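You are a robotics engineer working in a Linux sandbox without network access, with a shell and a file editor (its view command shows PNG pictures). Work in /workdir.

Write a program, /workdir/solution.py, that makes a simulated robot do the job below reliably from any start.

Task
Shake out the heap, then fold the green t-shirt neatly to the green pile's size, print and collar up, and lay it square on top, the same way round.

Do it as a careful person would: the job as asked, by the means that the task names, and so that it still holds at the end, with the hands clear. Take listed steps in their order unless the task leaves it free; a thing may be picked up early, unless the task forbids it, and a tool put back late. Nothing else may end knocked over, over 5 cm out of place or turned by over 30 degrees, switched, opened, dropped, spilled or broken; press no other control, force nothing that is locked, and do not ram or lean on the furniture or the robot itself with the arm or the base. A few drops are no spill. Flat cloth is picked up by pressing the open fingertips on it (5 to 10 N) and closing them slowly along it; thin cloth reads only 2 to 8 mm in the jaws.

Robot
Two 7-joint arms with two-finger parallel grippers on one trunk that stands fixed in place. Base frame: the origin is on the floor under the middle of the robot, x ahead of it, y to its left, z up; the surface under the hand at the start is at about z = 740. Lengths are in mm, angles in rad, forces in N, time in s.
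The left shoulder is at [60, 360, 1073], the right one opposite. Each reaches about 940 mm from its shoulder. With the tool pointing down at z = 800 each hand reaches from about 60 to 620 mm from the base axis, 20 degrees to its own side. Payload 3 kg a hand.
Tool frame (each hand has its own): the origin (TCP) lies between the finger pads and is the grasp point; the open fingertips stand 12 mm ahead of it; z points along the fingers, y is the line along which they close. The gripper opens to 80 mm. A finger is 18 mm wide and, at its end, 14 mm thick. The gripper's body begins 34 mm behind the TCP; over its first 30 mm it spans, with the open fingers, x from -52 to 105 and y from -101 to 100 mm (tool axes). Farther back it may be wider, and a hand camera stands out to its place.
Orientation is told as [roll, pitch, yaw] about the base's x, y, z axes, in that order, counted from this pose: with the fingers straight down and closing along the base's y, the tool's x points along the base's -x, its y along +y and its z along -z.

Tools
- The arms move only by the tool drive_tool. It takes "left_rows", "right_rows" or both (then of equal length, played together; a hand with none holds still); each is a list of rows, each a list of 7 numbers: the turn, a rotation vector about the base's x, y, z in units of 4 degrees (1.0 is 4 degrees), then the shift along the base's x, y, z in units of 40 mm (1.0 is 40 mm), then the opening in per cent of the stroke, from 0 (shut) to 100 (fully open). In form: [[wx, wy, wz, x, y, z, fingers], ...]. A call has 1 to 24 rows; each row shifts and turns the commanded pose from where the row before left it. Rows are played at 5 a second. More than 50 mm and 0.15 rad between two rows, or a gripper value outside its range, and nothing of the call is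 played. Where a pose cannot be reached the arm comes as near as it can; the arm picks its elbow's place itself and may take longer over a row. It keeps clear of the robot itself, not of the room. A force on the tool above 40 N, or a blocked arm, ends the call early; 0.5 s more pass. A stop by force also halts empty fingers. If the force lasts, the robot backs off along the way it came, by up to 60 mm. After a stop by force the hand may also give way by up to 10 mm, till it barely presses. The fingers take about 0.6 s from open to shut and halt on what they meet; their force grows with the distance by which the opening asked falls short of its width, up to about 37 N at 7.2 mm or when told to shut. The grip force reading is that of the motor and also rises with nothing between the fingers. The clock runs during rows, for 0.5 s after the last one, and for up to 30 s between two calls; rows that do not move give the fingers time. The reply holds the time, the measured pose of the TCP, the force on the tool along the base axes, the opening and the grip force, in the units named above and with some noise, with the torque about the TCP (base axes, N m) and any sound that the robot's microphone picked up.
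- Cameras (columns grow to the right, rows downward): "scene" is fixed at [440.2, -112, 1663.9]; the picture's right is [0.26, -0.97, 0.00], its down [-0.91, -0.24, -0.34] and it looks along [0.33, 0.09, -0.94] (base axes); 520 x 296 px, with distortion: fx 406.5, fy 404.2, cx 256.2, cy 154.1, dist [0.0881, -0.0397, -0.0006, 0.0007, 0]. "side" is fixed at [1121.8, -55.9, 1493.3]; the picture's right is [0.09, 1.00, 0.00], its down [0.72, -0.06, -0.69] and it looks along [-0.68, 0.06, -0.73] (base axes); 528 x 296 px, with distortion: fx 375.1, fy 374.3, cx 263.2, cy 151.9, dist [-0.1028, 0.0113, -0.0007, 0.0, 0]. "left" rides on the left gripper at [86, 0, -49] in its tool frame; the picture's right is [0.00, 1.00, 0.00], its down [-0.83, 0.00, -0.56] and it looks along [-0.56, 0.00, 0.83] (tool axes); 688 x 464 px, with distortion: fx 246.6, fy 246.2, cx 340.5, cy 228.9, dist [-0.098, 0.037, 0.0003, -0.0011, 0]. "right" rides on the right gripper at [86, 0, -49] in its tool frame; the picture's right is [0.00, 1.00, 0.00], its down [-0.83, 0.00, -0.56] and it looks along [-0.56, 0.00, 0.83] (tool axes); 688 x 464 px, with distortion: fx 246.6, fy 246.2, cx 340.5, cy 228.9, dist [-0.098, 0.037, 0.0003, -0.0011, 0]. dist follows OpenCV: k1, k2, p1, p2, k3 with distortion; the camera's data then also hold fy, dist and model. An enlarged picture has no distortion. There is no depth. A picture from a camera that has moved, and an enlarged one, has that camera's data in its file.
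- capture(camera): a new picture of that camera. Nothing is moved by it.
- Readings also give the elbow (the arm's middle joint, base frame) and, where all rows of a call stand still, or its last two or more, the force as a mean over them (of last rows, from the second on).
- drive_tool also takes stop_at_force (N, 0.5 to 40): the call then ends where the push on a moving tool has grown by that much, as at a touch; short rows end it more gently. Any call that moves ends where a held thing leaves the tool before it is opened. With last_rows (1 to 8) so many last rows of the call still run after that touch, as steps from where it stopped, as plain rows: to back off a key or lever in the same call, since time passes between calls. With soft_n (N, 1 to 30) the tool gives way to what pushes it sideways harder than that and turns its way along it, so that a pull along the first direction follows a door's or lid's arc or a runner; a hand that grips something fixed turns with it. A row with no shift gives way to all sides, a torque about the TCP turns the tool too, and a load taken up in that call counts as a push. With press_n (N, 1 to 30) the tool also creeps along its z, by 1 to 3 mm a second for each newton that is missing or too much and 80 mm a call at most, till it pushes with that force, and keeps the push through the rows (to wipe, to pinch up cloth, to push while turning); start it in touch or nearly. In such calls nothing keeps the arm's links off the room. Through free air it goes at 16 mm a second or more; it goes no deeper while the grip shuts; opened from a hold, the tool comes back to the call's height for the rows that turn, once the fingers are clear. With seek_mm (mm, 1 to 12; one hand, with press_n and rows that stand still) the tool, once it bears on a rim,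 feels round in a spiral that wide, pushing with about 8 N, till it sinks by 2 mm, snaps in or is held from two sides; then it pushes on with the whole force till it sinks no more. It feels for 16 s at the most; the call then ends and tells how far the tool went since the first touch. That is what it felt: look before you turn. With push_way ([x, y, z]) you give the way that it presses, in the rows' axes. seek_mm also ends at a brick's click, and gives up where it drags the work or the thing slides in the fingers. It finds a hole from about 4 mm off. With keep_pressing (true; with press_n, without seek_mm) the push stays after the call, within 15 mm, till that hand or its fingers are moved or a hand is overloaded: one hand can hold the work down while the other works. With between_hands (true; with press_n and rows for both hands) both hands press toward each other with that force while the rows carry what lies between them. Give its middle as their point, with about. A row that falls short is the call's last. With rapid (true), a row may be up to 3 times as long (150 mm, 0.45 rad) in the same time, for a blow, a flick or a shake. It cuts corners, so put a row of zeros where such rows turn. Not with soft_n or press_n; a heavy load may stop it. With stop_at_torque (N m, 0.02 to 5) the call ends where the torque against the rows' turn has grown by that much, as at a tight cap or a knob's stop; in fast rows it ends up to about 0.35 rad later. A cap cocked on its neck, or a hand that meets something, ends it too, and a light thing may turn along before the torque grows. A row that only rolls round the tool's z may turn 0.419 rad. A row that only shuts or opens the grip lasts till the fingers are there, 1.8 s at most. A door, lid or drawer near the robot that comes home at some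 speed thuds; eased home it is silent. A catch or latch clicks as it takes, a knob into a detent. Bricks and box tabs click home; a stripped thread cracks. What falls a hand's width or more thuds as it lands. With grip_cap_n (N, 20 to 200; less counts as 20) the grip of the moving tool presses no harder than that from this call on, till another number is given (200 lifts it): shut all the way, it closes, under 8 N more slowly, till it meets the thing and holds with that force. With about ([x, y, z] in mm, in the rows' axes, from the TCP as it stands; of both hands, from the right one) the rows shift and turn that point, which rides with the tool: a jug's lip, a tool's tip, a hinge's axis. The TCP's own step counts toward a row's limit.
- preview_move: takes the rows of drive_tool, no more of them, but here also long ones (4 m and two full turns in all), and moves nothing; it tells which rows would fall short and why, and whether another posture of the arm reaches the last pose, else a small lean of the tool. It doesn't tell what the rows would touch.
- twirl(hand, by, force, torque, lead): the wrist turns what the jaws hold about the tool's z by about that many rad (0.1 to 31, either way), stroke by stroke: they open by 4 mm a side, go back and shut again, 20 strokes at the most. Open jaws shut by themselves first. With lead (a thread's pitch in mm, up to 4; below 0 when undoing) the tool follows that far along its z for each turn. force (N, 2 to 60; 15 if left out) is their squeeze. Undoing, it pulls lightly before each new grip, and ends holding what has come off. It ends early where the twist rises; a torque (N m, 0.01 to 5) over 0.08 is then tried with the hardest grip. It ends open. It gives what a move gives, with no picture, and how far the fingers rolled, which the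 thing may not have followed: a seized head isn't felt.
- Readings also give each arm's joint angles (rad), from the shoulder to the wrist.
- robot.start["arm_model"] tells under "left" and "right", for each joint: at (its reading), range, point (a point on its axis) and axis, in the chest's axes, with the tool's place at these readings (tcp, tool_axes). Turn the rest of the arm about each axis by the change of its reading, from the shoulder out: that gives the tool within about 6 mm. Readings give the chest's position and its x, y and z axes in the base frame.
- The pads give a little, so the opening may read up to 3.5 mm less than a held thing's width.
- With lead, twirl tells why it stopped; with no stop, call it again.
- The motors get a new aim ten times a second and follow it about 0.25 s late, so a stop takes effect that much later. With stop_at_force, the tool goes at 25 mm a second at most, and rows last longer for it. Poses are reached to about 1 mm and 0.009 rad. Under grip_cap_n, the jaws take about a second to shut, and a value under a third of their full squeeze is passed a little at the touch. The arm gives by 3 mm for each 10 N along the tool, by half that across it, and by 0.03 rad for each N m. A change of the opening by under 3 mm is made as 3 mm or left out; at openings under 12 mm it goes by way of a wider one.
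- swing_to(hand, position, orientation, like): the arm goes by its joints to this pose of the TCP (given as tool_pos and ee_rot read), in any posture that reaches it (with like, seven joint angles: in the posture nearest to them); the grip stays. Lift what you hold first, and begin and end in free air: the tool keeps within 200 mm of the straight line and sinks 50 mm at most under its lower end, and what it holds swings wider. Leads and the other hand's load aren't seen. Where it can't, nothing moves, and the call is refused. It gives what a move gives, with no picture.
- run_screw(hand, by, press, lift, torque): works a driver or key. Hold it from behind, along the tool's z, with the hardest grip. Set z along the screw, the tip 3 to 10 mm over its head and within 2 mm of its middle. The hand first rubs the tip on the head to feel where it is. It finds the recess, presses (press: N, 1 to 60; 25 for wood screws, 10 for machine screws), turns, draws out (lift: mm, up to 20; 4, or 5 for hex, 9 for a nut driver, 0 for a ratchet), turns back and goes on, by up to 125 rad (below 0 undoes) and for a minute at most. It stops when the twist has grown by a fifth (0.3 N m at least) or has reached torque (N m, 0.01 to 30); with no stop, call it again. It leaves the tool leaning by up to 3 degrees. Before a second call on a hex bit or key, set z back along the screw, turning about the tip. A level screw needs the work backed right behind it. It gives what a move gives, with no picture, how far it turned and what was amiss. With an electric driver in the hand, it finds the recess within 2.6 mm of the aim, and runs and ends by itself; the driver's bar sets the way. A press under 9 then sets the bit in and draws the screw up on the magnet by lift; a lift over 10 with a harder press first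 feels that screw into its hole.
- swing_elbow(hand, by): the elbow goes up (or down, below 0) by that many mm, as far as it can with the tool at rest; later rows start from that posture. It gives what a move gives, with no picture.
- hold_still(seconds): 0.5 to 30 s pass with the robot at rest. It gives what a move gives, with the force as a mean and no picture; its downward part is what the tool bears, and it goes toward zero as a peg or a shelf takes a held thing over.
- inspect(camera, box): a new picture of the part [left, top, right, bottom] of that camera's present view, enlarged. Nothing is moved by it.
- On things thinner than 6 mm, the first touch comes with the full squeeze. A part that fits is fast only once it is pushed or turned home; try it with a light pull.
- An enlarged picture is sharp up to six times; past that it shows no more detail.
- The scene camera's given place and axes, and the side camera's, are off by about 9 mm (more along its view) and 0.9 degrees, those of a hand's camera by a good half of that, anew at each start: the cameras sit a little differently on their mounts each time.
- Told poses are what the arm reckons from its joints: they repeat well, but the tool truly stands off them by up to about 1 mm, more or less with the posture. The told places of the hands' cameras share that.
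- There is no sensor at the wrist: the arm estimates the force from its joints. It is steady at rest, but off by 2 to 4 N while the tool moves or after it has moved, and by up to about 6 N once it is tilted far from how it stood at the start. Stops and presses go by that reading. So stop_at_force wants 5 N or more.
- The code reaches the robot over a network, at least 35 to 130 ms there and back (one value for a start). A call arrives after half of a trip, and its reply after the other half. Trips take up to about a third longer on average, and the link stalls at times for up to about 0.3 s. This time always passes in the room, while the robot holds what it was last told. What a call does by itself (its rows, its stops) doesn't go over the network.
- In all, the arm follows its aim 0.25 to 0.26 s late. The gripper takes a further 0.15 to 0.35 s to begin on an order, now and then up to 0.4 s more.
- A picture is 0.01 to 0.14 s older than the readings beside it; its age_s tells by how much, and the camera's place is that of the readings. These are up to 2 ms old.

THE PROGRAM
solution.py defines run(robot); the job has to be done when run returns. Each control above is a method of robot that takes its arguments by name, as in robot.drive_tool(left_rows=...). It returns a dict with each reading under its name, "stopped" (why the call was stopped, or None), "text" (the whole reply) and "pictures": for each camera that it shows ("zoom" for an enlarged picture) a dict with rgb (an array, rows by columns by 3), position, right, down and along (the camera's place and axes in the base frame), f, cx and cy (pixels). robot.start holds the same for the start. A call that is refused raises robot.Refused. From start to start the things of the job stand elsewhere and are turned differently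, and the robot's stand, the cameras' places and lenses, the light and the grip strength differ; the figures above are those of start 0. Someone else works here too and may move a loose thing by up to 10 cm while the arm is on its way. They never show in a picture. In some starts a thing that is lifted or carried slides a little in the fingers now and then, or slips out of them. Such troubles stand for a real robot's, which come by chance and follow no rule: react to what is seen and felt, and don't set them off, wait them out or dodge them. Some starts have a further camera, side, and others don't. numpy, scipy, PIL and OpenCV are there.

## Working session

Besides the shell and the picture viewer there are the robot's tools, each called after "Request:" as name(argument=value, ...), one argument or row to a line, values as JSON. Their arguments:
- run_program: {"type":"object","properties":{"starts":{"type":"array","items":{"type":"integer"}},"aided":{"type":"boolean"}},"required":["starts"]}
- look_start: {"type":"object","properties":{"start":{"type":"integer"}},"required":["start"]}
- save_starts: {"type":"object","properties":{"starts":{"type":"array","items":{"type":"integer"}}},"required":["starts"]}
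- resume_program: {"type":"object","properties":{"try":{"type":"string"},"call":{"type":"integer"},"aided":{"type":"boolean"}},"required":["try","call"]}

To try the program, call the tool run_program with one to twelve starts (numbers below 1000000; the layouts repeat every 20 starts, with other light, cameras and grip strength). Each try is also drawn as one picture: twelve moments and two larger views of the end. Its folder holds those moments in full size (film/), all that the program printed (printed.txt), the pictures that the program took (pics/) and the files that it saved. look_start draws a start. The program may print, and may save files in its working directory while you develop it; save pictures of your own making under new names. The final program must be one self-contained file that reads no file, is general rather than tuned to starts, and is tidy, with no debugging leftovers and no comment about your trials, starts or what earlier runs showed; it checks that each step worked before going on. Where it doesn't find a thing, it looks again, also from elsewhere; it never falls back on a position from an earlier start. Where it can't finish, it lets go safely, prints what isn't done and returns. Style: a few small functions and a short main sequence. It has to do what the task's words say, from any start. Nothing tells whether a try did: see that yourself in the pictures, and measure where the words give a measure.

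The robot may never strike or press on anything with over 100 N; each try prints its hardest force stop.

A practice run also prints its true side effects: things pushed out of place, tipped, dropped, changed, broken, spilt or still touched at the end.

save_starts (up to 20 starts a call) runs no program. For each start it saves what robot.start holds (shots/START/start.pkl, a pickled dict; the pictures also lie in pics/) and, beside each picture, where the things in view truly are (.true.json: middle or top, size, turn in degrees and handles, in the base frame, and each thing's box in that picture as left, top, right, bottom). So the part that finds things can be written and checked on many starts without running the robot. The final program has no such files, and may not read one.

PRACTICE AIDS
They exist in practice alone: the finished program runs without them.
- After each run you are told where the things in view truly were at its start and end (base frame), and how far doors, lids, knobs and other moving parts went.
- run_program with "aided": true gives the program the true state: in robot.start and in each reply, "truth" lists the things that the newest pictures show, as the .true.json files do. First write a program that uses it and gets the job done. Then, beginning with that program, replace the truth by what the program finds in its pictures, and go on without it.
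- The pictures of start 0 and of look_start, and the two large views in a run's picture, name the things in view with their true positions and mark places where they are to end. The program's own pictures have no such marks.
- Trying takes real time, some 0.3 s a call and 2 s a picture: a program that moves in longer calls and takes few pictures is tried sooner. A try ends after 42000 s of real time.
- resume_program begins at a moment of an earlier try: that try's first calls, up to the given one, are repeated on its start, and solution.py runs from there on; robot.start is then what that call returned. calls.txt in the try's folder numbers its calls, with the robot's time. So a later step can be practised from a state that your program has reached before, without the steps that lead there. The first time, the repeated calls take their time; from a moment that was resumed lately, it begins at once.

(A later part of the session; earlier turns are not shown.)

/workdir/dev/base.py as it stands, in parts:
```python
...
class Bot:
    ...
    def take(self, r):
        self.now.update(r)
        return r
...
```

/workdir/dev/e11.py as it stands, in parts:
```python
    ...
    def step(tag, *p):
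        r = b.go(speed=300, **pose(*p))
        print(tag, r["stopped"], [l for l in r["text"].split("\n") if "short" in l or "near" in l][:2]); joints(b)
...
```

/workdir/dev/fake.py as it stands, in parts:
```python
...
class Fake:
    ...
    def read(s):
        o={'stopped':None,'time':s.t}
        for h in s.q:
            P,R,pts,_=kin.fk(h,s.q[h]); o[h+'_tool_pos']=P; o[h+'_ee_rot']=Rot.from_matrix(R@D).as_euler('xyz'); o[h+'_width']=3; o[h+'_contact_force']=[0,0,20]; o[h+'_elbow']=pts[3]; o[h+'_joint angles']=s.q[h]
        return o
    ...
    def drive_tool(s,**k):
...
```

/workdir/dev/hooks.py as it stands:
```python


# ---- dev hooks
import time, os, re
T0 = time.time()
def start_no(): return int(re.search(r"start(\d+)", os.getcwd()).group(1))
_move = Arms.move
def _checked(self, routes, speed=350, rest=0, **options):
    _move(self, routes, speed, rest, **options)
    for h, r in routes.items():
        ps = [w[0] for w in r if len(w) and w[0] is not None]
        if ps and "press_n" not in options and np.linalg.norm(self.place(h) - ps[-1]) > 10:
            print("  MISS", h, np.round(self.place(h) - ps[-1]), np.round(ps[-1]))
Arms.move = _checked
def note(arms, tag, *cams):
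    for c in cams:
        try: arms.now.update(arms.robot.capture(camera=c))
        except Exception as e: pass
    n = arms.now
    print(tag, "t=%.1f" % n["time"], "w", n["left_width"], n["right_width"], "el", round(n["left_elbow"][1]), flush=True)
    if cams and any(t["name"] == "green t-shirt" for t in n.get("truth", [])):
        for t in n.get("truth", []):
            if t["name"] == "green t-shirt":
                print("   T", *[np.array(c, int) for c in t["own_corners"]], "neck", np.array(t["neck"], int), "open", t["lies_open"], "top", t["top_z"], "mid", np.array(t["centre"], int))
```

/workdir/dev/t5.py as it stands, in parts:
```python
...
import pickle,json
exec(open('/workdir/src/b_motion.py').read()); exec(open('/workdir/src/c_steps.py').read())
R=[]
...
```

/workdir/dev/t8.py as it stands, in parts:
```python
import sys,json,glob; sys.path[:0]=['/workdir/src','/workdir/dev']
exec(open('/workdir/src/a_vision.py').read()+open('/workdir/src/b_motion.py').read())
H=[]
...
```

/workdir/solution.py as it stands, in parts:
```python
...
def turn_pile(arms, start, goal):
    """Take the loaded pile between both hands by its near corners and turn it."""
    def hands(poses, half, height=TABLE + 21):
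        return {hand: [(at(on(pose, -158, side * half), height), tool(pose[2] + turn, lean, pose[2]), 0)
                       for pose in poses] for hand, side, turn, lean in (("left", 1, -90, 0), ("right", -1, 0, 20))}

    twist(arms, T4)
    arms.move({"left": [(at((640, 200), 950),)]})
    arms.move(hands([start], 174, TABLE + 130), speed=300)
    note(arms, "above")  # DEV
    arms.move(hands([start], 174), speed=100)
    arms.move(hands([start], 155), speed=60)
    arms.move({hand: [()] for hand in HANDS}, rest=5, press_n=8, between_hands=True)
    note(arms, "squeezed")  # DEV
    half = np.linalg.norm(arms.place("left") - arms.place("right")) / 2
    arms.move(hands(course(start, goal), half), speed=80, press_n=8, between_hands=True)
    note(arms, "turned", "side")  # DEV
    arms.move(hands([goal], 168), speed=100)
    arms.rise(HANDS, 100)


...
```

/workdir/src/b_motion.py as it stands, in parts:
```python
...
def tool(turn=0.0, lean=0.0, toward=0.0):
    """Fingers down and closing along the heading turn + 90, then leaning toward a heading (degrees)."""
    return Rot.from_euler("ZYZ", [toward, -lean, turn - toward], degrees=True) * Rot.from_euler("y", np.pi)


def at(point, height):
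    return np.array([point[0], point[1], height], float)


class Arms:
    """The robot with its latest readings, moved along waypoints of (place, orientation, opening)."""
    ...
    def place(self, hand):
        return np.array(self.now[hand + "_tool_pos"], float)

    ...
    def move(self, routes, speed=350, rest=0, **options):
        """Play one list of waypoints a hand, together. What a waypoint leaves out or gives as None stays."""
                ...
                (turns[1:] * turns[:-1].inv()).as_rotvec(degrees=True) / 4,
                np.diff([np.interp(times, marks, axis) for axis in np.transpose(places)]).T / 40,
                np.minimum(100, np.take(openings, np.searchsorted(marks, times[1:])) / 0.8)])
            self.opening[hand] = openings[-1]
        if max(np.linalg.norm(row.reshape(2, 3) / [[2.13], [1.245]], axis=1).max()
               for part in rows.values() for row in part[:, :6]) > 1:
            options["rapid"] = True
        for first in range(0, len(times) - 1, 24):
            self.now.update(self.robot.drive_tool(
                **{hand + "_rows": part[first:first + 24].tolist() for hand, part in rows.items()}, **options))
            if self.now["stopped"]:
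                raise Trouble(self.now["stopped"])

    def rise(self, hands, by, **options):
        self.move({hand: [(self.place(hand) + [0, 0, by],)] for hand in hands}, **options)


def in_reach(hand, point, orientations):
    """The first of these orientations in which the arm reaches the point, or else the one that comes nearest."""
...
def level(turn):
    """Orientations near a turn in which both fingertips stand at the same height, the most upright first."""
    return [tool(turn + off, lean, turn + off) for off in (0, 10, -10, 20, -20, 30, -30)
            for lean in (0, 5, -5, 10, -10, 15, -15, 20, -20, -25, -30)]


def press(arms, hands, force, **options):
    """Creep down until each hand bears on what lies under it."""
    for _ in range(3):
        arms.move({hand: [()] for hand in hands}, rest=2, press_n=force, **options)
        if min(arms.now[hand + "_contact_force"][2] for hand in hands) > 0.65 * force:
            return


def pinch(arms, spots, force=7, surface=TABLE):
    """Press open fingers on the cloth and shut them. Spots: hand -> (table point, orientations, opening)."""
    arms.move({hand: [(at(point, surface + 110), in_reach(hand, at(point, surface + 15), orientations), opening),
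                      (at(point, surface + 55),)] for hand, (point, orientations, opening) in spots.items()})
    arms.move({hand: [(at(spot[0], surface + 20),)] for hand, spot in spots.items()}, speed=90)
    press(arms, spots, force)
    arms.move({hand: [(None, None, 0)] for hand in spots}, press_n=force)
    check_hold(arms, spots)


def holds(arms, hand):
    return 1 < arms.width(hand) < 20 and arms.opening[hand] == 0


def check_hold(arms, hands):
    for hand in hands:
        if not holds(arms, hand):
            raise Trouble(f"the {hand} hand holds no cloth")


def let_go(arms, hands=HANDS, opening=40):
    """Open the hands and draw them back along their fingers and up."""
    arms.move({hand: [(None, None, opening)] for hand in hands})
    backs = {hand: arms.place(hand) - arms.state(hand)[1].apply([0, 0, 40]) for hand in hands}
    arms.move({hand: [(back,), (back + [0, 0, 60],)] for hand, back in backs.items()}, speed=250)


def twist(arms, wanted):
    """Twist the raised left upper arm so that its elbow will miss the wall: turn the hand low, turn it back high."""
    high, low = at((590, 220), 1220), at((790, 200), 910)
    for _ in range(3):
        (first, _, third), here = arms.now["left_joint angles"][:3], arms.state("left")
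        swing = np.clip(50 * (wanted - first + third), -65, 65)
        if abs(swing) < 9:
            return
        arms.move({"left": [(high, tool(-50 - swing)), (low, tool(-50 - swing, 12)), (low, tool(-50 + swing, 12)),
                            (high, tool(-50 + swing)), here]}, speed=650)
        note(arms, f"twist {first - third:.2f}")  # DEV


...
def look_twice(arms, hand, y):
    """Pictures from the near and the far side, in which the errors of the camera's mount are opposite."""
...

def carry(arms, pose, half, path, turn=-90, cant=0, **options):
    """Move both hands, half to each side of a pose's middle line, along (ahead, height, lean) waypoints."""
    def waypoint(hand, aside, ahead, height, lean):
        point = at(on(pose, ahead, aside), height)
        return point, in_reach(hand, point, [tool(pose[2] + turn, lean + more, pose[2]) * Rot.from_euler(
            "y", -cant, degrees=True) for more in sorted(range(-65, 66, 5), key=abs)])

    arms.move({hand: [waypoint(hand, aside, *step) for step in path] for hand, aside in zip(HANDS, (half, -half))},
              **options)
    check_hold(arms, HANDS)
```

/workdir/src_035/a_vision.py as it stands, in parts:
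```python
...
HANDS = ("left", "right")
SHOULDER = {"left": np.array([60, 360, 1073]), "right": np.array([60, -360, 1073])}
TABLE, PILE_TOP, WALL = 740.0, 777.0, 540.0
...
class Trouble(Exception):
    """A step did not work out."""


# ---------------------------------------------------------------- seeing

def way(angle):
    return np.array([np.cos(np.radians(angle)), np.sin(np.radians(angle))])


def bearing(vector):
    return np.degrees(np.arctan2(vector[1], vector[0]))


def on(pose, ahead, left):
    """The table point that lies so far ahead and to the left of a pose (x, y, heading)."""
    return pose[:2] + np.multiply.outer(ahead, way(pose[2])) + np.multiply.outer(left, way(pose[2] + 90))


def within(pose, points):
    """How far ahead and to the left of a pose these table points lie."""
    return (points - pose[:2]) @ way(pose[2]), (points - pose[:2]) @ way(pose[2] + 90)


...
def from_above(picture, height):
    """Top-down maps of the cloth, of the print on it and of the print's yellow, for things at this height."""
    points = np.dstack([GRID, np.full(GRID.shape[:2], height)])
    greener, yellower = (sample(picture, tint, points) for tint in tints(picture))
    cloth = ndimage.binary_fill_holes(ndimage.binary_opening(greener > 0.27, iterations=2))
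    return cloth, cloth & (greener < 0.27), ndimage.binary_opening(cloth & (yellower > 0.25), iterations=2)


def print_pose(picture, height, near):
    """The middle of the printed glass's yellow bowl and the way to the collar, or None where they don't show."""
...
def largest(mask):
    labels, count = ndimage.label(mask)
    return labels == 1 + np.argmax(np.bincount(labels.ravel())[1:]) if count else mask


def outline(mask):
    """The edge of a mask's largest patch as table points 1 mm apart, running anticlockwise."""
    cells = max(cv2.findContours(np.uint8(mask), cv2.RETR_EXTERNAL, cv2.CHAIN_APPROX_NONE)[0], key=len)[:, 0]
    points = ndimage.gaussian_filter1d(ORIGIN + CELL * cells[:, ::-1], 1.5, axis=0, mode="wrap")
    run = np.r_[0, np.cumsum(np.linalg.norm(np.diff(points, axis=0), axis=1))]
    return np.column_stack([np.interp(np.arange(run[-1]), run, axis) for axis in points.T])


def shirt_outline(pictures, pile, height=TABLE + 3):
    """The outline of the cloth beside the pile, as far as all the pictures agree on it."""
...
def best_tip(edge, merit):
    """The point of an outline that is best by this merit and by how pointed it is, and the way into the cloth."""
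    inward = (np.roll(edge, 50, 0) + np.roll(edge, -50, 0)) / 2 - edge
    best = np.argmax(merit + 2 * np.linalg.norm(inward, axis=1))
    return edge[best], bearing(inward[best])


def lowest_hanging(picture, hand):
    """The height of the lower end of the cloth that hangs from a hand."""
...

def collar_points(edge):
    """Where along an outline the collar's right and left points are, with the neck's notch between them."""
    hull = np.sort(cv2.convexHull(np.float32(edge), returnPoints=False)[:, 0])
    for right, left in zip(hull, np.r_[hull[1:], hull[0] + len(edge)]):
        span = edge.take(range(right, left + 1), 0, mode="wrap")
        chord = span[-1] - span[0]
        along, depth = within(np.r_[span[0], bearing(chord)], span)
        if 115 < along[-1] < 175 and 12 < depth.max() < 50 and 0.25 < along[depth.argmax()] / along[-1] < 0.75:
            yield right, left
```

```bash
cd /workdir; cp -r src src_039; python3 - <<'E'
import re
a=open('src/a_vision.py').read()
a=a.replace('''    """A step did not work out."""
''','''    """A step did not work out."""


class Missed(Trouble):
    """A pinch took no cloth."""
''')
a=a[:a.index('def collar_points')]+'''def shoulders(edge):
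    """The left and right shoulder on the outline of a t-shirt whose collar's notch faces the robot, or None."""
    hull = np.sort(cv2.convexHull(np.float32(edge), returnPoints=False)[:, 0])
    for first, second in zip(hull, np.r_[hull[1:], hull[0] + len(edge)]):
        span = edge.take(range(first, second + 1), 0, mode="wrap")
        along, depth = within(np.r_[span[0], bearing(span[-1] - span[0])], span)
        if 115 < along[-1] < 175 and 12 < depth.max() < 50 and 0.25 < along[depth.argmax()] / along[-1] < 0.75:
            left, right = edge.take([first - 140, second + 140], 0, mode="wrap")
            if -145 < bearing(right - left) < -25 and max(left[0], right[0]) < 900:
                return left, right
    return None
'''
open('src/a_vision.py','w').write(a)
b=open('src/b_motion.py').read()
b=b.replace('''            self.now.update(self.robot.drive_tool(
                **{hand + "_rows": part[first:first + 24].tolist() for hand, part in rows.items()}, **options))
            if self.now["stopped"]:
                raise Trouble(self.now["stopped"])
''','''            self.drive(**{hand + "_rows": part[first:first + 24].tolist() for hand, part in rows.items()}, **options)

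    def drive(self, **arguments):
        try:
            self.now.update(self.robot.drive_tool(**arguments))
        except self.robot.Refused as refusal:
            raise Trouble(refusal) from refusal
        if self.now["stopped"]:
            raise Trouble(self.now["stopped"])
''')
b=b.replace('''    arms.move({hand: [(None, None, 0)] for hand in spots}, press_n=force)
    check_hold(arms, spots)
''','''    arms.move({hand: [(None, None, 0)] for hand in spots}, press_n=force)
    if not all(holds(arms, hand) for hand in spots):
        raise Missed("a pinch took no cloth")
''')
b=b.replace('''raise Trouble(f"the {hand} hand holds no cloth")''','''raise Trouble(f"the {hand} hand has lost the cloth")''')
b=b.replace('''def twist(arms, wanted):''','''def grasp(take, arms, *arguments):
    """Do a step that looks and pinches, and do it again where the jaws stay empty."""
    for _ in range(2):
        try:
            return take(arms, *arguments)
        except Missed:
            let_go(arms)
    return take(arms, *arguments)


def twist(arms, wanted=0.0):''')
open('src/b_motion.py','w').write(b)
E
cat > src/c_steps.py <<'E'


# ---------------------------------------------------------------- the pile

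LEFT_HALF = np.array([780.0, 300.0, 0.0])      # the middle of the table's left half, where the pile is looked for
ASIDE = np.array([590.0, 319.0, 80.0])         # the pile's pose where it leaves room and both hands reach all over it
BARE = np.array([-38.0, 0.0, 0.0, PILE_TOP])   # the print on the bare pile: ahead, left, turn and height


class Pile:
    """The pile's pose at first and now, and where on it the uppermost print lies."""

    def __init__(self):
        self.home, self.pose, self.top = None, LEFT_HALF, BARE

    def look(self, arms, height):
        """The pose of the uppermost print, and the pictures that show it."""
        for y in (min(self.pose[1], 300), 170):
            pictures = look_twice(arms, "left", y)
            glasses = [print_pose(picture, height, self.pose[:2]) for picture in pictures]
            if all(glass is not None for glass in glasses):
                return np.mean(glasses, 0), pictures
        raise Trouble("the print on top of the pile is not in sight")

    def find(self, arms):
        glass = self.look(arms, self.top[3])[0] - [0, 0, self.top[2]]
        self.pose = np.r_[on(glass, -self.top[0], -self.top[1]), glass[2]]
        self.home = self.pose if self.home is None else self.home
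        print("pile", np.round(self.pose), "off", np.round(self.pose - self.home))  # DEV

    def is_near(self, pose, distance, angle):
        return np.linalg.norm(self.pose[:2] - pose[:2]) < distance and abs(self.pose[2] - pose[2]) < angle


def course(start, goal):
    """Poses of the pile on its way to a goal, clear of the wall."""
    path = np.linspace(start, goal, 13)[1:]
    path[:-1, 1] = np.minimum(path[:-1, 1], [WALL - 25 - abs(way(turn)) @ [143, 186] for turn in path[:-1, 2]])
    return path


def slide_pile(arms, pile, goal):
    """Press on the bare pile with both hands and slide it to a pose."""
    def hands(poses, height):
        return {hand: [(at(on(pose, *spot), height), tool(pose[2] + turn, lean, 43), 0) for pose in poses]
                for hand, spot, turn, lean in (("left", (20, 45), -30, 10), ("right", (-145, -95), 0, 20))}

    twist(arms)
    arms.move(hands([pile.pose], PILE_TOP + 110))
    arms.move(hands([pile.pose], PILE_TOP + 25), speed=150)
    press(arms, HANDS, 6, push_way=[0, 0, -1])
    press(arms, HANDS, 10, push_way=[0, 0, -1])
    height = np.mean([arms.place(hand)[2] for hand in HANDS])
    arms.move(hands(course(pile.pose, goal), height), speed=100, press_n=10, push_way=[0, 0, -1])
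    pile.pose = goal
    note(arms, "slid")  # DEV
    arms.rise(HANDS, 90)


def set_pile_aside(arms, pile):
    """See to it that the bare pile stands at its place for the work."""
    pile.top = BARE
    for _ in range(4):
        pile.find(arms)
        if pile.is_near(ASIDE, 16, 5):
            return
        slide_pile(arms, pile, ASIDE - [7, 2, -1])
    raise Trouble("the pile does not slide to its place")


def turn_pile(arms, pile, goal):
    """Take the loaded pile between both hands by its near corners and turn it."""
    def hands(poses, half, height=TABLE + 21):
        return {hand: [(at(on(pose, -158, side * half), height), tool(pose[2] + turn, lean, pose[2]), 0)
                       for pose in poses] for hand, side, turn, lean in (("left", 1, -90, 0), ("right", -1, 0, 20))}

    twist(arms, 1.2)
    arms.move({"left": [(at((640, 200), 950),)]})
    arms.move(hands([pile.pose], 174, TABLE + 130), speed=300)
    arms.move(hands([pile.pose], 174), speed=100)
    arms.move(hands([pile.pose], 155), speed=60)
    arms.move({hand: [()] for hand in HANDS}, rest=5, press_n=8, between_hands=True)
    half = np.linalg.norm(arms.place("left") - arms.place("right")) / 2
    arms.move(hands(course(pile.pose, goal), half), speed=80, press_n=8, between_hands=True)
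    pile.pose = goal
    note(arms, "turned", "side")  # DEV
    arms.move(hands([goal], 168), speed=100)
    arms.rise(HANDS, 100)


def push_pile(arms, pile, goal):
    """Push the loaded pile ahead with the open fingers against its near edge."""
    def hand(poses, gap, height=TABLE + 21):
        return {"left": [(at(on(pose, -204 - gap, 35), height), tool(pose[2]), 80) for pose in poses]}

    twist(arms, 0.5)
    arms.move(hand([pile.pose], 22, TABLE + 130), speed=300)
    arms.move(hand([pile.pose], 22), speed=100)
    arms.move(hand([pile.pose, *course(pile.pose, goal)], 0), speed=80)
    pile.pose = goal
    note(arms, "pushed")  # DEV
    arms.move(hand([goal], 25), speed=100)
    arms.rise(["left"], 150)


def return_pile(arms, pile):
    """Turn the pile back and push it to where it stood, until it is seen there."""
    goal = pile.home + [0, 0, 10]
    ready = np.r_[goal[:2] - 80 * way((goal[2] + 28) / 2), 28]
    pile.find(arms)
    for _ in range(4):
        if pile.is_near(pile.home, 30, 20):
            return
        askew = pile.pose[2] > 40 or abs(within(pile.pose, ready[:2])[1]) > 30
        if askew and on(pile.pose, -158, 174)[1] < WALL - 110:
            turn_pile(arms, pile, ready)
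        elif within(pile.pose, goal[:2])[0] > 15:
            push_pile(arms, pile, goal)
        else:
            break
        pile.find(arms)
    if not pile.is_near(pile.home, 45, 27):
        raise Trouble("the pile stands off its place")


# ---------------------------------------------------------------- opening the heap

FLAT = np.array([0.0, -138.0, 0.0])   # the line along which the t-shirt is spread out


def take_tip(arms, pile, leftmost):
    """Lift the heap with the right hand by the tip that stands out most, or most to the left."""
    edge = shirt_outline(look_twice(arms, "right", -220) + [arms.picture("left")], pile.pose, TABLE + 12)
    middle = edge.mean(0)
    tip, inward = best_tip(edge, edge[:, 1] if leftmost else np.linalg.norm(edge - middle, axis=1))
    turn = (inward + 20) % 360 - 110
    turn -= 180 * (turn > 160)
    note(arms, f"tip {np.round(tip)} {inward:.0f}", "side")  # DEV
    twist(arms)
    pinch(arms, {"right": (tip + (12 if leftmost else 3) * way(inward), level(turn), 46)})
    arms.move({"right": [(at(middle, 1050), tool(turn / 3))]})


def trail(arms):
    """Let the t-shirt hang from the right hand and drag its lowest end over the table; returns its length."""
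    arms.move({"right": [(at((620, -80), 1620), tool(-20, 60, 25))],
               "left": [(at((620, 250), 960), tool(-80, 35, -60), 80)]}, rest=6)
    check_hold(arms, ["right"])
    ends = [lowest_hanging(arms.picture("left"), arms.place("right"))]
    arms.rise(["right"], 0)
    ends.append(lowest_hanging(arms.picture("left"), arms.place("right")))
    length = 1620 - np.mean(ends)
    note(arms, f"hang {length}", "side")  # DEV
    if length < 690:
        raise Trouble("the t-shirt does not hang by a corner")
    arms.move({"right": [(at((610, 70), TABLE + length + 30), tool(-20, 65, 35))],
               "left": [(at((560, 300), 1050), tool(-60))]}, speed=200, rest=1)
    arms.move({"right": [(at((640, -170), TABLE + length - 50), tool(-50, 50, 15)),
                         (at((650, -480), TABLE + length - 260), tool(-80, 35, 0))],
               "left": [(), (at((560, 80), 1050), tool(-40))]}, speed=250, rest=2)
    return length


def draw_out(arms, pile, length):
    """Take the trailing corner with the left hand, draw the t-shirt out over the table, and see if it lies open."""
    edge = shirt_outline([arms.picture("left")], pile.pose, TABLE + 8)
    tip, inward = best_tip(edge, edge[:, 1])
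    note(arms, f"tip {np.round(tip)} {inward:.0f}", "side")  # DEV
    try:
        pinch(arms, {"left": (tip + 17 * way(inward), level(inward % 180 - 180), 56)})
    except Missed:
        let_go(arms, ["left"])
        return False
    arms.rise(["left"], 150)
    half = (length - 35) / 2
    line = np.array([0, 350 - half, 0])
    carry(arms, line, half, [(600, 1320, 25)], speed=300)
    note(arms, "diag", "side")  # DEV
    carry(arms, line, half, [(480, 1250, 10), (490, 1170, 10), (815, 900, 20), (940, 830, 32)], speed=250)
    let_go(arms, ["left"])
    arms.move({"left": [(at((590, 60), 1220), tool(-20, -5), 80)]}, speed=450, rest=1)
    edge = shirt_outline([arms.picture("left")], pile.pose)
    note(arms, f"area {cv2.contourArea(np.float32(edge)):.0f} {shoulders(edge) is not None}")  # DEV
    return cv2.contourArea(np.float32(edge)) > 160000 and shoulders(edge) is not None


def spread(arms, pile):
    """Spread the t-shirt that the right hand holds by a corner, doubled along its diagonal."""
    for _ in range(4):
        if draw_out(arms, pile, trail(arms)):
            return let_go(arms, ["right"])
        arms.move({"left": [(at((590, 250), 1220),)], "right": [(at((700, -330), 1150),)]})
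        twist(arms)
    raise Trouble("the t-shirt does not open out")


def take_shoulders(arms, pile):
    """Pinch both shoulders of the t-shirt that lies with its collar toward the robot."""
    for y in (-200, -80):
        found = shoulders(shirt_outline([look(arms, "right", y)], pile.pose))
        note(arms, f"spread {np.round(found or 0).tolist()}", "side")  # DEV
        if found:
            turn = bearing(found[1] - found[0])
            twist(arms)
            return pinch(arms, {hand: (point + 8 * way(turn + 90), level(turn), 40)
                                for hand, point in zip(HANDS, found)})
    raise Trouble("the shoulders do not lie open")


def shake_out(arms):
    """Shake the t-shirt by its shoulders and draw it onto the table, collar ahead."""
    half = half_span(arms)
    arms.rise(HANDS, 200)
    carry(arms, FLAT, half, [(520, 1450, 25)])
    carry(arms, FLAT, half, [(520, 1380, 25), (520, 1470, 25)] * 2, speed=500)
    note(arms, "shaken")  # DEV
    carry(arms, FLAT, half, [(390, 1400, 10), (390, 1150, 5), (720, 900, 15), (885, 805, 28)], speed=250)
    note(arms, "flat", "side")  # DEV
    let_go(arms)


# ---------------------------------------------------------------- folding

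HALVED = np.array([558.0, -220.0, 12.0])   # the middle of the fold when the t-shirt is laid down doubled
BOWL_TO_FOLD, HALF_WIDTH = 142, 136


def lying_shirt(picture, pile, expected, height):
    """The pose of the print, which has to lie about as expected, and the outline as seen from it."""
    glass = print_pose(picture, height, expected[:2])
    if glass is None:
        raise Trouble("the print does not show")
    if np.linalg.norm(glass[:2] - expected[:2]) > 110 or abs(glass[2] - expected[2]) > 20:
        raise Trouble("the t-shirt lies askew")
    return glass, *within(glass, shirt_outline([picture], pile.pose, height))


def seam_spots(picture, pile):
    """Where the flat t-shirt's side seams cross the line at half its length."""
    glass, ahead, left = lying_shirt(picture, pile, FLAT + [765, 0, 0], TABLE + 3)
    line = left[abs(ahead + BOWL_TO_FOLD) < 20]
    if not len(line) or not 420 < np.ptp(line) < 540:
        raise Trouble("the t-shirt does not lie flat")
    print("flat", np.round(glass), np.round([line.max(), line.min(), ahead.max()]))  # DEV
    return on(glass, -BOWL_TO_FOLD, np.array([line.max() - 10, line.min() + 10]))


def take_seams(arms, pile):
    left, right = np.mean([seam_spots(picture, pile) for picture in look_twice(arms, "right", FLAT[1])], 0)
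    twist(arms)
    pinch(arms, {hand: (spot, level(bearing(right - left)), 40) for hand, spot in zip(HANDS, (left, right))})
    note(arms, "seams")  # DEV


def fold_in_half(arms):
    """Lift the t-shirt by both side seams at half its length and lay it down with the hem under the collar."""
    half = half_span(arms) + 8
    arms.rise(HANDS, 390, speed=300)
    carry(arms, HALVED, half, [(380, 1135, 40)], speed=230, rest=2)
    carry(arms, HALVED, half, [(362, 1075, 40), (60, 772, 5), (0, 762, 0)], speed=180)
    let_go(arms, opening=30)


def end_spots(picture, pile):
    """Two points on the line of the left side's fold: over the hem near the shoulder, and at the lower edge."""
    glass, ahead, left = lying_shirt(picture, pile, np.r_[on(HALVED, 140, 0), HALVED[2]], TABLE + 6)
    aside = left[np.argmax(np.where((left > 25) & (left < 125), ahead, 0))] + HALF_WIDTH - 70
    fold = ahead[abs(left - HALF_WIDTH) < 5].min(initial=0)
    print("halved", np.round(glass), np.round([ahead.max(), aside, fold]))  # DEV
    if not 335 < ahead.max() - fold < 405:
        raise Trouble("the t-shirt does not lie doubled")
    return on(glass, fold + np.array([255, 14]), np.array([aside, HALF_WIDTH]))


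def take_ends(arms, pile):
    top, fold = np.mean([end_spots(picture, pile) for picture in look_twice(arms, "right", -150)], 0)
    note(arms, "halved", "side")  # DEV
    twist(arms, 0.15)
    grip = [tool(bearing(top - fold), 20, bearing(top - fold))]
    pinch(arms, {"left": (top, grip, 60), "right": (fold, grip, 48)}, 10)
    note(arms, "ends")  # DEV


def fold_onto(arms, pile):
    """Lift the doubled t-shirt along its left third and lay it on the pile, with both sides turned under."""
    half = half_span(arms)
    across = np.r_[on(pile.pose, half - 166, 0), pile.pose[2] - 90]
    arms.move({hand: [(arms.place(hand) + [-40, 0, 300],)] for hand in HANDS}, speed=250)
    carry(arms, across, half, [(-70, 1290, 0)], 90, 20, speed=250, rest=2)
    note(arms, "over", "side")  # DEV
    carry(arms, across, half, [(-60, 1275, 0), (-20, 1167, 5), (97, 1125, 14), (165, 1066, 20)], 90, 20, speed=180)
    note(arms, "reverse", "side")  # DEV
    carry(arms, across, half, [(90, 1000, 15), (-98, 822, 0), (-122, 806, -4)], 90, 15, speed=180)
    let_go(arms, opening=24)


def pat(arms, pile):
    """Press the thick corner of the folded t-shirt flat."""
    corner = on(pile.pose, -145, -108)
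    arms.move({"left": [(at((590, 300), 1200), tool(0, -5))]})
    arms.move({"right": [(at(corner, PILE_TOP + 115), tool(60, 20, 60), 24), (at(corner, PILE_TOP + 45),)]}, speed=200)
    press(arms, ["right"], 8)
    arms.rise(["right"], 90, speed=200)


def check_fold(arms, pile):
    """See that the print lies square in the middle of the pile and that nothing hangs over."""
    glass, pictures = pile.look(arms, PILE_TOP + 30)
    pile.top = np.r_[within(pile.pose, glass[:2]), glass[2] - pile.pose[2], PILE_TOP + 30]
    cloth = np.logical_and(*[from_above(picture, PILE_TOP + 10)[0] for picture in pictures])
    ahead, left = within(pile.pose, outline(largest(cloth)))
    print("top", np.round(pile.top), "reach", np.round([ahead.max(), ahead.min(), left.max(), left.min()]))  # DEV
    note(arms, "folded", "side", "scene")  # DEV
    if np.any(abs(pile.top[:3] - [-27, 0, 0]) > [22, 20, 8]) or abs(ahead).max() > 202 or abs(left).max() > 163:
        raise Trouble("the t-shirt does not lie neatly on the pile")


# ---------------------------------------------------------------- starting over

def take_anywhere(arms, pile):
    """Pinch the t-shirt on the table, on its own right half, or else on the pile."""
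    picture = look(arms, "right", -150)
    try:
        edge = shirt_outline([picture], pile.pose)
    except Trouble:
        return pinch(arms, {"left": (on(pile.pose, 60, 95), level(pile.pose[2] - 90), 50)}, surface=PILE_TOP + 15)
    side = -1 if print_pose(picture, TABLE + 3, edge.mean(0)) is None else 1
    spots = edge + 0.35 * (edge.mean(0) - edge)
    stretches = {hand: np.linalg.norm(spots - SHOULDER[hand][:2], axis=1).clip(760) for hand in HANDS}
    hand = min(HANDS[::-1], key=lambda each: stretches[each].min())
    spot = spots[np.argmax(side * spots[:, 1] - 9 * stretches[hand] - 9 * (560 - spots[:, 0]).clip(0))]
    return pinch(arms, {hand: (spot, level(bearing(spot - SHOULDER[hand][:2])), 50)})


def put_down(arms):
    """Lay the t-shirt, if a hand holds it, on the free part of the table with a corner trailing to the left."""
    keeper = next((hand for hand in HANDS if holds(arms, hand)), None)
    others = [hand for hand in HANDS if hand != keeper]
    let_go(arms, others)
    arms.move({hand: [(at((540, 250 if hand == "left" else -480), 1220), tool(0, -5), 80)] for hand in others})
    if keeper:
        points = at((620, -50), 1400), at((620, 50), 1500), at((640, -80), 1330), at((660, -250), 815)
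        arms.rise([keeper], 100)
        arms.move({keeper: [(point, in_reach(keeper, point, [
            tool(-50, lean, bearing(point - SHOULDER[keeper])) for lean in range(10, 70, 5)])) for point in points]},
            speed=250)
        let_go(arms, [keeper])
        note(arms, "put down", "side")  # DEV


# ---------------------------------------------------------------- the job

def fold(arms, pile, again):
    """One go at the t-shirt, from the heap to the top of the pile."""
    if again:
        if not any(holds(arms, hand) for hand in HANDS):
            grasp(take_anywhere, arms, pile)
        put_down(arms)
        set_pile_aside(arms, pile)
    grasp(take_tip, arms, pile, again)
    spread(arms, pile)
    grasp(take_shoulders, arms, pile)
    shake_out(arms)
    grasp(take_seams, arms, pile)
    fold_in_half(arms)
    set_pile_aside(arms, pile)
    grasp(take_ends, arms, pile)
    fold_onto(arms, pile)
    pat(arms, pile)
    check_fold(arms, pile)


def succeeds(step, *arguments):
    try:
        step(*arguments)
    except Trouble as trouble:
        print(f"{step.__name__}: {trouble}")
        return False
    return True


def run(robot):
    arms, pile = Arms(robot), Pile()
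    room = any(succeeds(set_pile_aside, arms, pile) for _ in range(2))
    if not (room and any(succeeds(fold, arms, pile, go > 0) for go in range(GOES))):
        print("Not done: the t-shirt does not lie neatly folded on the pile.")
        succeeds(put_down, arms)
    if pile.home is not None and not any(succeeds(return_pile, arms, pile) for _ in range(2)):
        print("Not done: the pile is not back in its place.")
        succeeds(put_down, arms)
    note(arms, "end", "side", "scene")  # DEV
E
python3 - <<'E'
b=open('/workdir/src/b_motion.py').read()
b=b.replace('''def carry(arms''','''def half_span(arms):
    return np.linalg.norm(arms.place("left") - arms.place("right")) / 2


def carry(arms''')
open('/workdir/src/b_motion.py','w').write(b)
c=open('/workdir/src/c_steps.py').read()
c=c.replace('''    half = np.linalg.norm(arms.place("left") - arms.place("right")) / 2
    arms.move(hands(course(pile.pose, goal), half), speed''','''    arms.move(hands(course(pile.pose, goal), half_span(arms)), speed''')
open('/workdir/src/c_steps.py','w').write(c)
E
echo 'GOES = 3' > dev/g.py
bash dev/mk.sh src/a_vision.py src/b_motion.py src/c_steps.py dev/hooks.py dev/g.py; python3 -m pyflakes solution.py 2>&1 | head; python3 -c "import solution"; python3 --version; ls dev/*.py | tr '\n' ' '; sed -n 1,60p dev/t9.py | cut -c1-170
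```

```text
python3.13: No module named pyflakes
Python 3.13.15
dev/base.py dev/chain.py dev/e1.py dev/e10.py dev/e11.py dev/e12.py dev/e2.py dev/e3.py dev/e4.py dev/e5.py dev/e6.py dev/e7.py dev/e8.py dev/e9.py dev/fake.py dev/g.py dev/geo.py dev/hooks.py dev/kin.py dev/m.py dev/mont.py dev/p0.py dev/p1.py dev/p2.py dev/q1.py dev/q10.py dev/q2.py dev/q3.py dev/q4.py dev/q5.py dev/q6.py dev/q7.py dev/q8.py dev/q9.py dev/s.py dev/seg.py dev/show.py dev/t1.py dev/t10.py dev/t11.py dev/t12.py dev/t13.py dev/t2.py dev/t20.py dev/t3.py dev/t4.py dev/t5.py dev/t6.py dev/t7.py dev/t8.py dev/t9.py dev/vz.py dev/z.py from fake import *
import solution as S, traceback
from solution import *
worst=[0]
def mn(h,P,R,q,n=25):
    q=q.copy(); lo,hi=np.array(kin.M[h]['range']).T
    for _ in range(6):
        p,r,pts,ax=kin.fk(h,q)
        J=np.vstack([np.cross(ax,p-pts).T/1000,ax.T])
        e=np.r_[(P-p)/1000,Rot.from_matrix(R@r.T).as_rotvec()]
        q=np.clip(q+J.T@np.linalg.solve(J@J.T+2e-4*np.eye(6),e),lo,hi)
    p,r,pts,ax=kin.fk(h,q)
    if h=='left': worst[0]=max(worst[0],pts[3][1])
    return q,max(0,np.linalg.norm(P-p)-5),0,pts
kin.ik=mn
def tw(a): q=a.now['left_joint angles']; return round(q[0]-q[2],2)
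def note(a,tag,*c):
    print(f"{tag}: el<={worst[0]:.0f} tw={tw(a)}",end=' | '); worst[0]=0
S.note=note
if __name__=='__main__':
  for t in (-1.2,-0.7,0.7,1.4):
    f=Fake(); a=Arms(f); a.move({'left':[(at((590,300),1220),tool(0,-5))]}); f.q['left'][0]+=t/2; f.q['left'][2]-=t/2; a.now=f.read(); look(a,'left',300); print()
  for home in ([836,265,7],[841,276,-17],[820,330,11],[784,341,-7],[738,303,17]):
    home=np.array(home,float); a=Arms(Fake()); look_twice(a,'left',300)
    slide_pile(a,home,ASIDE,777); note(a,'slid'); look_twice(a,'left',300)
    if home[0]==836:
        S.seam_spots=lambda *k: np.array([[610,90],[610,-344.]]); S.end_spots=lambda *k: on(HALVED,np.array([242,12.]),136)
        fold_in_half(a,ASIDE); fold_onto(a,ASIDE); look_twice(a,'left',300)
    slide_pile(a,ASIDE,home,795); note(a,'back'); look_twice(a,'left',300); note(a,'end'); print('\n')
```

Request:
run_program(
  starts=[0,3,6,7],
  aided=true,
)

```text
start 0: the program ran to its end; ended at 277 s after 159 calls; force stops 0; side effects: none; picture: runs/043_start0/film.png
truly, at the start (base frame, mm): green t-shirt middle [698.0, -232.0, 784.0], its own corners (two of the hem, then the upper outer ends) [[792.0, -225.0, 743.0], [688.0, -251.0, 742.0], [779.0, -107.0, 752.0], [767.0, -292.0, 741.0]], the middle of its top edge [589.0, -201.0, 744.0], 12% lying open; folded green t-shirt middle [836.0, 265.0, 769.0], turned -83.0 degrees; folded green t-shirt middle [841.0, 264.0, 749.0], turned -86.0 degrees
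truly, at the end (base frame, mm): green t-shirt middle [820.0, 269.0, 791.0], its own corners (two of the hem, then the upper outer ends) [[924.0, 329.0, 781.0], [939.0, 267.0, 793.0], [875.0, 321.0, 780.0], [895.0, 237.0, 794.0]], the middle of its top edge [1004.0, 325.0, 781.0], 29% lying open
] neck [ 586 -102 1298] open 0.07 top 1630.0 mid [ 646  -71 1224]
tip [605. -68.] -86 t=65.1 w 79.7 3.5 el 309
   T [605 -72 758] [ 690 -327  761] [ 643 -460 1240] [ 680 -308  741] neck [ 597 -453  906] open 0.19 top 1245.0 mid [ 659 -385  879]
diag t=76.9 w 3.5 3.5 el 362
   T [ 598  357 1329] [604  49 977] [ 596 -351 1324] [612  93 865] neck [ 591 -245 1002] open 0.14 top 1335.0 mid [ 609  -42 1143]
area 205878 True t=85.8 w 79.4 3.5 el 280
spread [[558.0, -79.0], [835.0, -368.0]] t=90.6 w 79.4 79.7 el 336
   T [969 367 745] [648  33 746] [ 936 -372  781] [527  83 749] neck [ 672 -256  742] open 0.61 top 784.0 mid [818 -48 746]
twist 0.86 t=94.6 w 79.4 79.7 el 339
shaken t=112.3 w 2.2 3.5 el 308
flat t=117.7 w 2.4 3.5 el 242
   T [471 122 550] [ 465 -336  537] [ 795 -322  741] [804  72 741] neck [ 858 -147  786] open 0.6 top 825.0 mid [ 669 -129  725]
flat [ 737. -130.   -2.] [ 233. -218.  216.]
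flat [ 747. -136.   -2.] [ 232. -218.  212.]
twist 0.77 t=132.5 w 79.9 79.7 el 342
seams t=144.3 w 3.5 3.8 el 270
pile [596. 324.  80.] off [-238.   58.   73.]
halved [ 702. -190.   12.] [ 205.  125. -154.]
halved [ 710. -197.   12.] [ 206.  123. -153.]
halved t=169.8 w 79.7 79.9 el 341
   T [784  77 742] [ 857 -387  741] [ 821 -408  720] [743  84 745] neck [ 904 -167  742] open 0.5 top 763.0 mid [ 712 -193  743]
twist -0.14 t=173.3 w 79.7 79.9 el 341
ends t=183.7 w 7.0 4.6 el 190
over t=190.2 w 6.5 4.3 el 345
   T [ 533  445 1174] [540 436 930] [588 375 811] [ 508  384 1094] neck [ 573  498 1154] open 0.09 top 1300.0 mid [ 529  320 1112]
reverse t=193.0 w 6.5 4.3 el 368
   T [764 401 951] [656 413 800] [569 382 781] [738 342 869] neck [808 452 933] open 0.19 top 1076.0 mid [722 285 911]
top [-21.   9.   3. 807.] reach [ 185. -186.  147. -129.]
folded t=219.8 w 79.9 79.7 el 351
   T [585 430 781] [647 413 793] [569 382 780] [651 360 794] neck [626 496 781] open 0.28 top 814.0 mid [588 309 791]
pile [596. 324.  80.] off [-238.   57.   73.]
twist -0.05 t=231.4 w 79.9 79.7 el 355
twist 0.89 t=235.4 w 79.9 79.7 el 356
turned t=249.3 w 0.0 0.0 el 320
   T [836 334 780] [864 276 793] [790 315 780] [827 238 794] neck [915 347 781] open 0.28 top 814.0 mid [747 253 791]
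pile [761. 256.  31.] off [-73. -10.  24.]
twist 0.25 t=262.0 w 79.9 79.9 el 341
pushed t=267.7 w 79.9 79.9 el 301
pile [832. 268.  19.] off [-2.  2. 11.]
end t=277.0 w 79.9 79.9 el 348
   T [924 329 781] [939 267 793] [875 321 780] [895 237 794] neck [1004  325  781] open 0.29 top 814.0 mid [820 269 791]

start 3: the program ran to its end; ended at 268 s after 158 calls; force stops 0; side effects: none; picture: runs/043_start3/film.png
truly, at the start (base frame, mm): green t-shirt middle [698.0, -233.0, 784.0], its own corners (two of the hem, then the upper outer ends) [[792.0, -225.0, 743.0], [688.0, -251.0, 742.0], [779.0, -108.0, 752.0], [767.0, -292.0, 741.0]], the middle of its top edge [589.0, -201.0, 744.0], 12% lying open; folded green t-shirt middle [804.0, 323.0, 769.0], turned -96.0 degrees; folded green t-shirt middle [808.0, 310.0, 749.0], turned -99.0 degrees
truly, at the end (base frame, mm): green t-shirt middle [803.0, 346.0, 792.0], its own corners (two of the hem, then the upper outer ends) [[931.0, 374.0, 781.0], [947.0, 334.0, 781.0], [855.0, 371.0, 780.0], [865.0, 299.0, 798.0]], the middle of its top edge [982.0, 376.0, 781.0], 28% lying open
55] neck [ 588 -128 1287] open 0.07 top 1631.0 mid [ 646  -77 1216]
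tip [619. -70.] -85 t=61.7 w 79.8 2.6 el 309
   T [624 -64 754] [ 695 -347  765] [ 649 -468 1243] [ 700 -313  741] neck [ 592 -505  897] open 0.2 top 1250.0 mid [ 662 -381  878]
diag t=74.3 w 4.5 2.6 el 361
   T [ 602  372 1323] [ 594   55 1000] [ 602 -368 1318] [609  93 865] neck [ 596 -245  995] open 0.14 top 1329.0 mid [ 606  -39 1147]
area 221071 True t=82.9 w 80.0 2.6 el 281
spread [[551.0, -74.0], [827.0, -362.0]] t=87.5 w 80.0 79.5 el 338
   T [967 372 744] [666  46 746] [ 951 -371  770] [526  90 749] neck [ 663 -250  742] open 0.62 top 791.0 mid [815 -45 746]
twist 0.75 t=91.3 w 80.0 79.5 el 338
twist 0.19 t=94.5 w 80.0 79.5 el 339
shaken t=111.7 w 1.9 3.8 el 308
flat t=116.8 w 1.9 3.8 el 243
   T [484  98 549] [ 485 -364  552] [ 802 -363  741] [782  43 741] neck [ 860 -150  777] open 0.6 top 811.0 mid [ 675 -146  726]
flat [ 750. -148.    1.] [ 246. -220.  218.]
flat [ 760. -158.    1.] [ 245. -219.  200.]
twist 0.61 t=130.6 w 79.8 79.8 el 343
seams t=141.2 w 3.4 3.4 el 267
pile [591. 318.  81.] off [-216.   -5.   86.]
halved [ 689. -195.   13.] [ 216.  133. -149.]
halved [ 699. -206.   12.] [ 217.  134. -151.]
halved t=166.4 w 79.5 79.7 el 341
   T [776  91 743] [ 893 -381  742] [ 813 -411  618] [733  72 744] neck [ 891 -164  742] open 0.49 top 770.0 mid [ 707 -189  739]
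twist -0.15 t=169.9 w 79.5 79.7 el 341
ends t=180.9 w 6.9 2.4 el 190
over t=187.6 w 6.6 2.4 el 365
   T [ 526  457 1163] [529 459 932] [557 369 807] [ 501  388 1093] neck [ 571  480 1157] open 0.08 top 1299.0 mid [ 519  323 1110]
reverse t=190.5 w 6.6 2.2 el 349
   T [759 418 941] [644 444 783] [576 370 780] [713 353 875] neck [808 437 935] open 0.18 top 1077.0 mid [713 292 911]
top [-27.   7.   1. 807.] reach [ 184. -179.  146. -138.]
folded t=214.1 w 80.0 79.5 el 353
   T [594 444 781] [638 447 781] [576 370 780] [647 359 797] neck [608 492 781] open 0.27 top 816.0 mid [584 313 792]
pile [590. 317.  81.] off [-217.   -6.   86.]
twist 0.24 t=224.8 w 80.0 79.5 el 357
turned t=238.4 w 0.0 0.0 el 355
   T [830 400 781] [861 369 781] [763 366 780] [800 305 798] neck [877 421 781] open 0.27 top 817.0 mid [724 323 792]
pile [733. 322.  31.] off [-74.  -1.  37.]
twist 0.04 t=251.2 w 79.8 79.8 el 354
pushed t=258.3 w 79.8 79.8 el 355
pile [809. 342.   9.] off [ 2. 19. 14.]
end t=267.7 w 79.8 79.8 el 351
   T [931 374 781] [947 334 781] [855 371 780] [865 299 798] neck [982 376 781] open 0.28 top 816.0 mid [803 346 792]

start 6: the program ran to its end; ended at 275 s after 159 calls; force stops 0; side effects: none; picture: runs/043_start6/film.png
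truly, at the start (base frame, mm): green t-shirt middle [698.0, -233.0, 784.0], its own corners (two of the hem, then the upper outer ends) [[792.0, -225.0, 743.0], [688.0, -251.0, 742.0], [779.0, -108.0, 752.0], [767.0, -292.0, 741.0]], the middle of its top edge [589.0, -201.0, 744.0], 12% lying open; folded green t-shirt middle [787.0, 329.0, 769.0], turned -93.0 degrees; folded green t-shirt middle [792.0, 316.0, 749.0], turned -96.0 degrees
truly, at the end (base frame, mm): green t-shirt middle [775.0, 344.0, 792.0], its own corners (two of the hem, then the upper outer ends) [[886.0, 385.0, 781.0], [910.0, 333.0, 783.0], [827.0, 380.0, 780.0], [830.0, 320.0, 796.0]], the middle of its top edge [960.0, 376.0, 781.0], 27% lying open
97 1081] [ 609  -72 1606] [ 697 -118  966] neck [ 584  -87 1296] open 0.07 top 1629.0 mid [ 647  -75 1224]
tip [601. -78.] -99 t=65.2 w 79.9 3.6 el 309
   T [605 -73 752] [ 685 -359  760] [ 647 -461 1226] [ 706 -298  741] neck [ 585 -491  892] open 0.2 top 1232.0 mid [ 658 -382  872]
diag t=78.5 w 4.8 3.6 el 359
   T [ 599  372 1319] [606  56 984] [ 598 -345 1320] [611 123 896] neck [ 592 -220 1011] open 0.13 top 1337.0 mid [ 607  -26 1160]
area 189375 True t=89.0 w 79.7 3.6 el 282
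spread [[584.0, -41.0], [838.0, -352.0]] t=94.7 w 79.7 79.7 el 338
   T [945 367 742] [662  47 746] [ 951 -363  775] [569 115 750] neck [ 686 -227  742] open 0.57 top 795.0 mid [835 -35 747]
twist 0.72 t=99.2 w 79.7 79.7 el 339
shaken t=115.1 w 2.0 3.2 el 309
flat t=120.3 w 2.0 3.2 el 242
   T [483  93 547] [ 455 -343  553] [ 786 -331  741] [781  44 741] neck [ 856 -155  789] open 0.58 top 813.0 mid [ 669 -146  727]
flat [ 740. -146.    1.] [ 240. -203.  190.]
flat [ 754. -158.    1.] [ 237. -205.  184.]
twist 0.78 t=135.2 w 79.9 79.9 el 343
seams t=142.5 w 2.7 2.7 el 264
pile [592. 323.  80.] off [-197.   -5.   83.]
halved [ 701. -193.   13.] [ 205.  123. -151.]
halved [ 714. -205.   12.] [ 210.  124. -152.]
halved t=167.8 w 79.9 79.9 el 341
   T [788  72 752] [ 869 -385  741] [ 831 -402  743] [734  62 752] neck [ 901 -174  742] open 0.48 top 769.0 mid [ 713 -196  745]
twist -0.16 t=171.6 w 79.9 79.9 el 340
ends t=182.2 w 7.8 4.2 el 188
over t=188.5 w 6.9 4.1 el 354
   T [ 532  443 1173] [543 450 943] [592 367 813] [ 507  372 1096] neck [ 551  501 1159] open 0.1 top 1302.0 mid [ 526  320 1115]
reverse t=192.3 w 6.9 4.1 el 360
   T [755 399 951] [668 426 802] [567 372 783] [737 330 872] neck [802 456 935] open 0.17 top 1078.0 mid [720 286 914]
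top [-24.   9.   6. 807.] reach [ 181. -187.  147. -133.]
folded t=217.7 w 79.9 79.8 el 352
   T [582 430 781] [638 432 784] [566 372 780] [624 354 796] neck [616 494 781] open 0.27 top 827.0 mid [581 311 792]
pile [592. 323.  80.] off [-197.   -5.   83.]
twist 0.10 t=229.1 w 79.9 79.8 el 355
turned t=243.6 w 0.0 0.0 el 361
   T [788 395 780] [827 354 783] [733 369 780] [758 314 796] neck [860 412 781] open 0.28 top 828.0 mid [698 317 792]
pile [713. 319.  30.] off [-76.  -9.  33.]
twist -0.06 t=256.7 w 79.9 79.7 el 353
pushed t=264.1 w 79.9 79.7 el 358
pile [790. 340.  10.] off [ 1. 11. 13.]
end t=274.3 w 79.9 79.7 el 351
   T [886 385 781] [910 333 783] [827 380 780] [830 320 796] neck [960 376 781] open 0.27 top 827.0 mid [775 344 792]

start 7: the program ran to its end; ended at 282 s after 158 calls; force stops 0; side effects: none; picture: runs/043_start7/film.png
truly, at the start (base frame, mm): green t-shirt middle [682.0, -188.0, 784.0], its own corners (two of the hem, then the upper outer ends) [[588.0, -195.0, 743.0], [692.0, -169.0, 742.0], [601.0, -313.0, 752.0], [613.0, -128.0, 741.0]], the middle of its top edge [791.0, -219.0, 744.0], 12% lying open; folded green t-shirt middle [809.0, 295.0, 769.0], turned -93.0 degrees; folded green t-shirt middle [814.0, 283.0, 749.0], turned -96.0 degrees
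truly, at the end (base frame, mm): green t-shirt middle [800.0, 303.0, 791.0], its own corners (two of the hem, then the upper outer ends) [[931.0, 363.0, 781.0], [941.0, 303.0, 781.0], [834.0, 355.0, 780.0], [865.0, 256.0, 789.0]], the middle of its top edge [980.0, 337.0, 781.0], 28% lying open
1093] [ 608  -75 1601] [ 706 -118  973] neck [ 578  -87 1300] open 0.06 top 1630.0 mid [ 650  -76 1233]
tip [656. -85.] -68 t=66.6 w 79.2 4.2 el 309
   T [656 -84 742] [ 680 -391  758] [ 640 -461 1228] [ 693 -326  741] neck [ 629 -417  906] open 0.17 top 1242.0 mid [ 685 -390  880]
diag t=79.4 w 4.1 4.1 el 364
   T [ 605  370 1309] [ 589   53 1002] [ 593 -348 1316] [597  82 863] neck [ 569 -248 1009] open 0.13 top 1334.0 mid [ 604  -45 1153]
area 226102 True t=89.7 w 80.1 4.1 el 278
spread [[567.0, -89.0], [853.0, -373.0]] t=95.0 w 80.1 80.1 el 338
   T [960 358 742] [670  37 750] [ 962 -367  781] [523  72 750] neck [ 673 -263  742] open 0.64 top 781.0 mid [823 -56 745]
twist 0.91 t=99.1 w 80.1 80.1 el 339
shaken t=116.7 w 3.6 3.9 el 311
flat t=122.5 w 3.4 3.9 el 246
   T [498  80 553] [ 471 -373  568] [ 831 -422  700] [797  66 741] neck [ 843 -138  778] open 0.6 top 808.0 mid [ 682 -142  730]
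flat [ 778. -135.    3.] [ 234. -222.  171.]
flat [ 763. -142.    3.] [ 232. -221.  151.]
twist 0.53 t=138.4 w 80.1 79.9 el 343
seams t=149.1 w 3.2 3.7 el 264
pile [592. 321.  80.] off [-219.   25.   83.]
halved [ 701. -193.   13.] [ 217.  132. -139.]
halved [ 686. -199.   14.] [ 216.  124. -134.]
halved t=175.2 w 79.7 80.1 el 341
   T [799  73 750] [ 890 -395  742] [ 818 -414  738] [709  84 747] neck [ 896 -161  742] open 0.49 top 769.0 mid [ 713 -192  744]
twist -0.12 t=178.7 w 79.7 80.1 el 341
ends t=189.3 w 8.3 4.9 el 191
over t=195.6 w 7.5 4.4 el 364
   T [ 514  458 1190] [547 446 915] [561 356 809] [ 506  371 1092] neck [ 565  493 1163] open 0.08 top 1300.0 mid [ 526  315 1112]
reverse t=199.3 w 7.3 4.4 el 350
   T [750 416 966] [643 437 797] [546 356 780] [736 331 870] neck [800 452 941] open 0.19 top 1077.0 mid [718 283 913]
top [-36.   7.   2. 807.] reach [ 177. -186.  145. -141.]
folded t=223.1 w 79.6 79.7 el 353
   T [571 450 781] [631 439 781] [546 356 780] [651 352 789] neck [612 487 781] open 0.28 top 812.0 mid [584 306 791]
pile [592. 321.  80.] off [-219.   25.   83.]
twist 0.23 t=234.6 w 79.6 79.7 el 356
turned t=249.8 w 0.0 0.0 el 338
   T [824 390 780] [854 337 780] [735 349 780] [799 266 789] neck [879 383 780] open 0.28 top 814.0 mid [722 288 790]
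pile [738. 291.  29.] off [-74.  -5.  32.]
twist 0.13 t=264.9 w 80.1 80.1 el 348
pushed t=271.7 w 80.1 80.1 el 337
pile [815. 301.   8.] off [ 4.  5. 11.]
end t=281.3 w 80.1 80.1 el 351
   T [931 363 781] [941 303 781] [834 355 780] [865 256 789] neck [980 337 781] open 0.28 top 812.0 mid [800 303 791]
```

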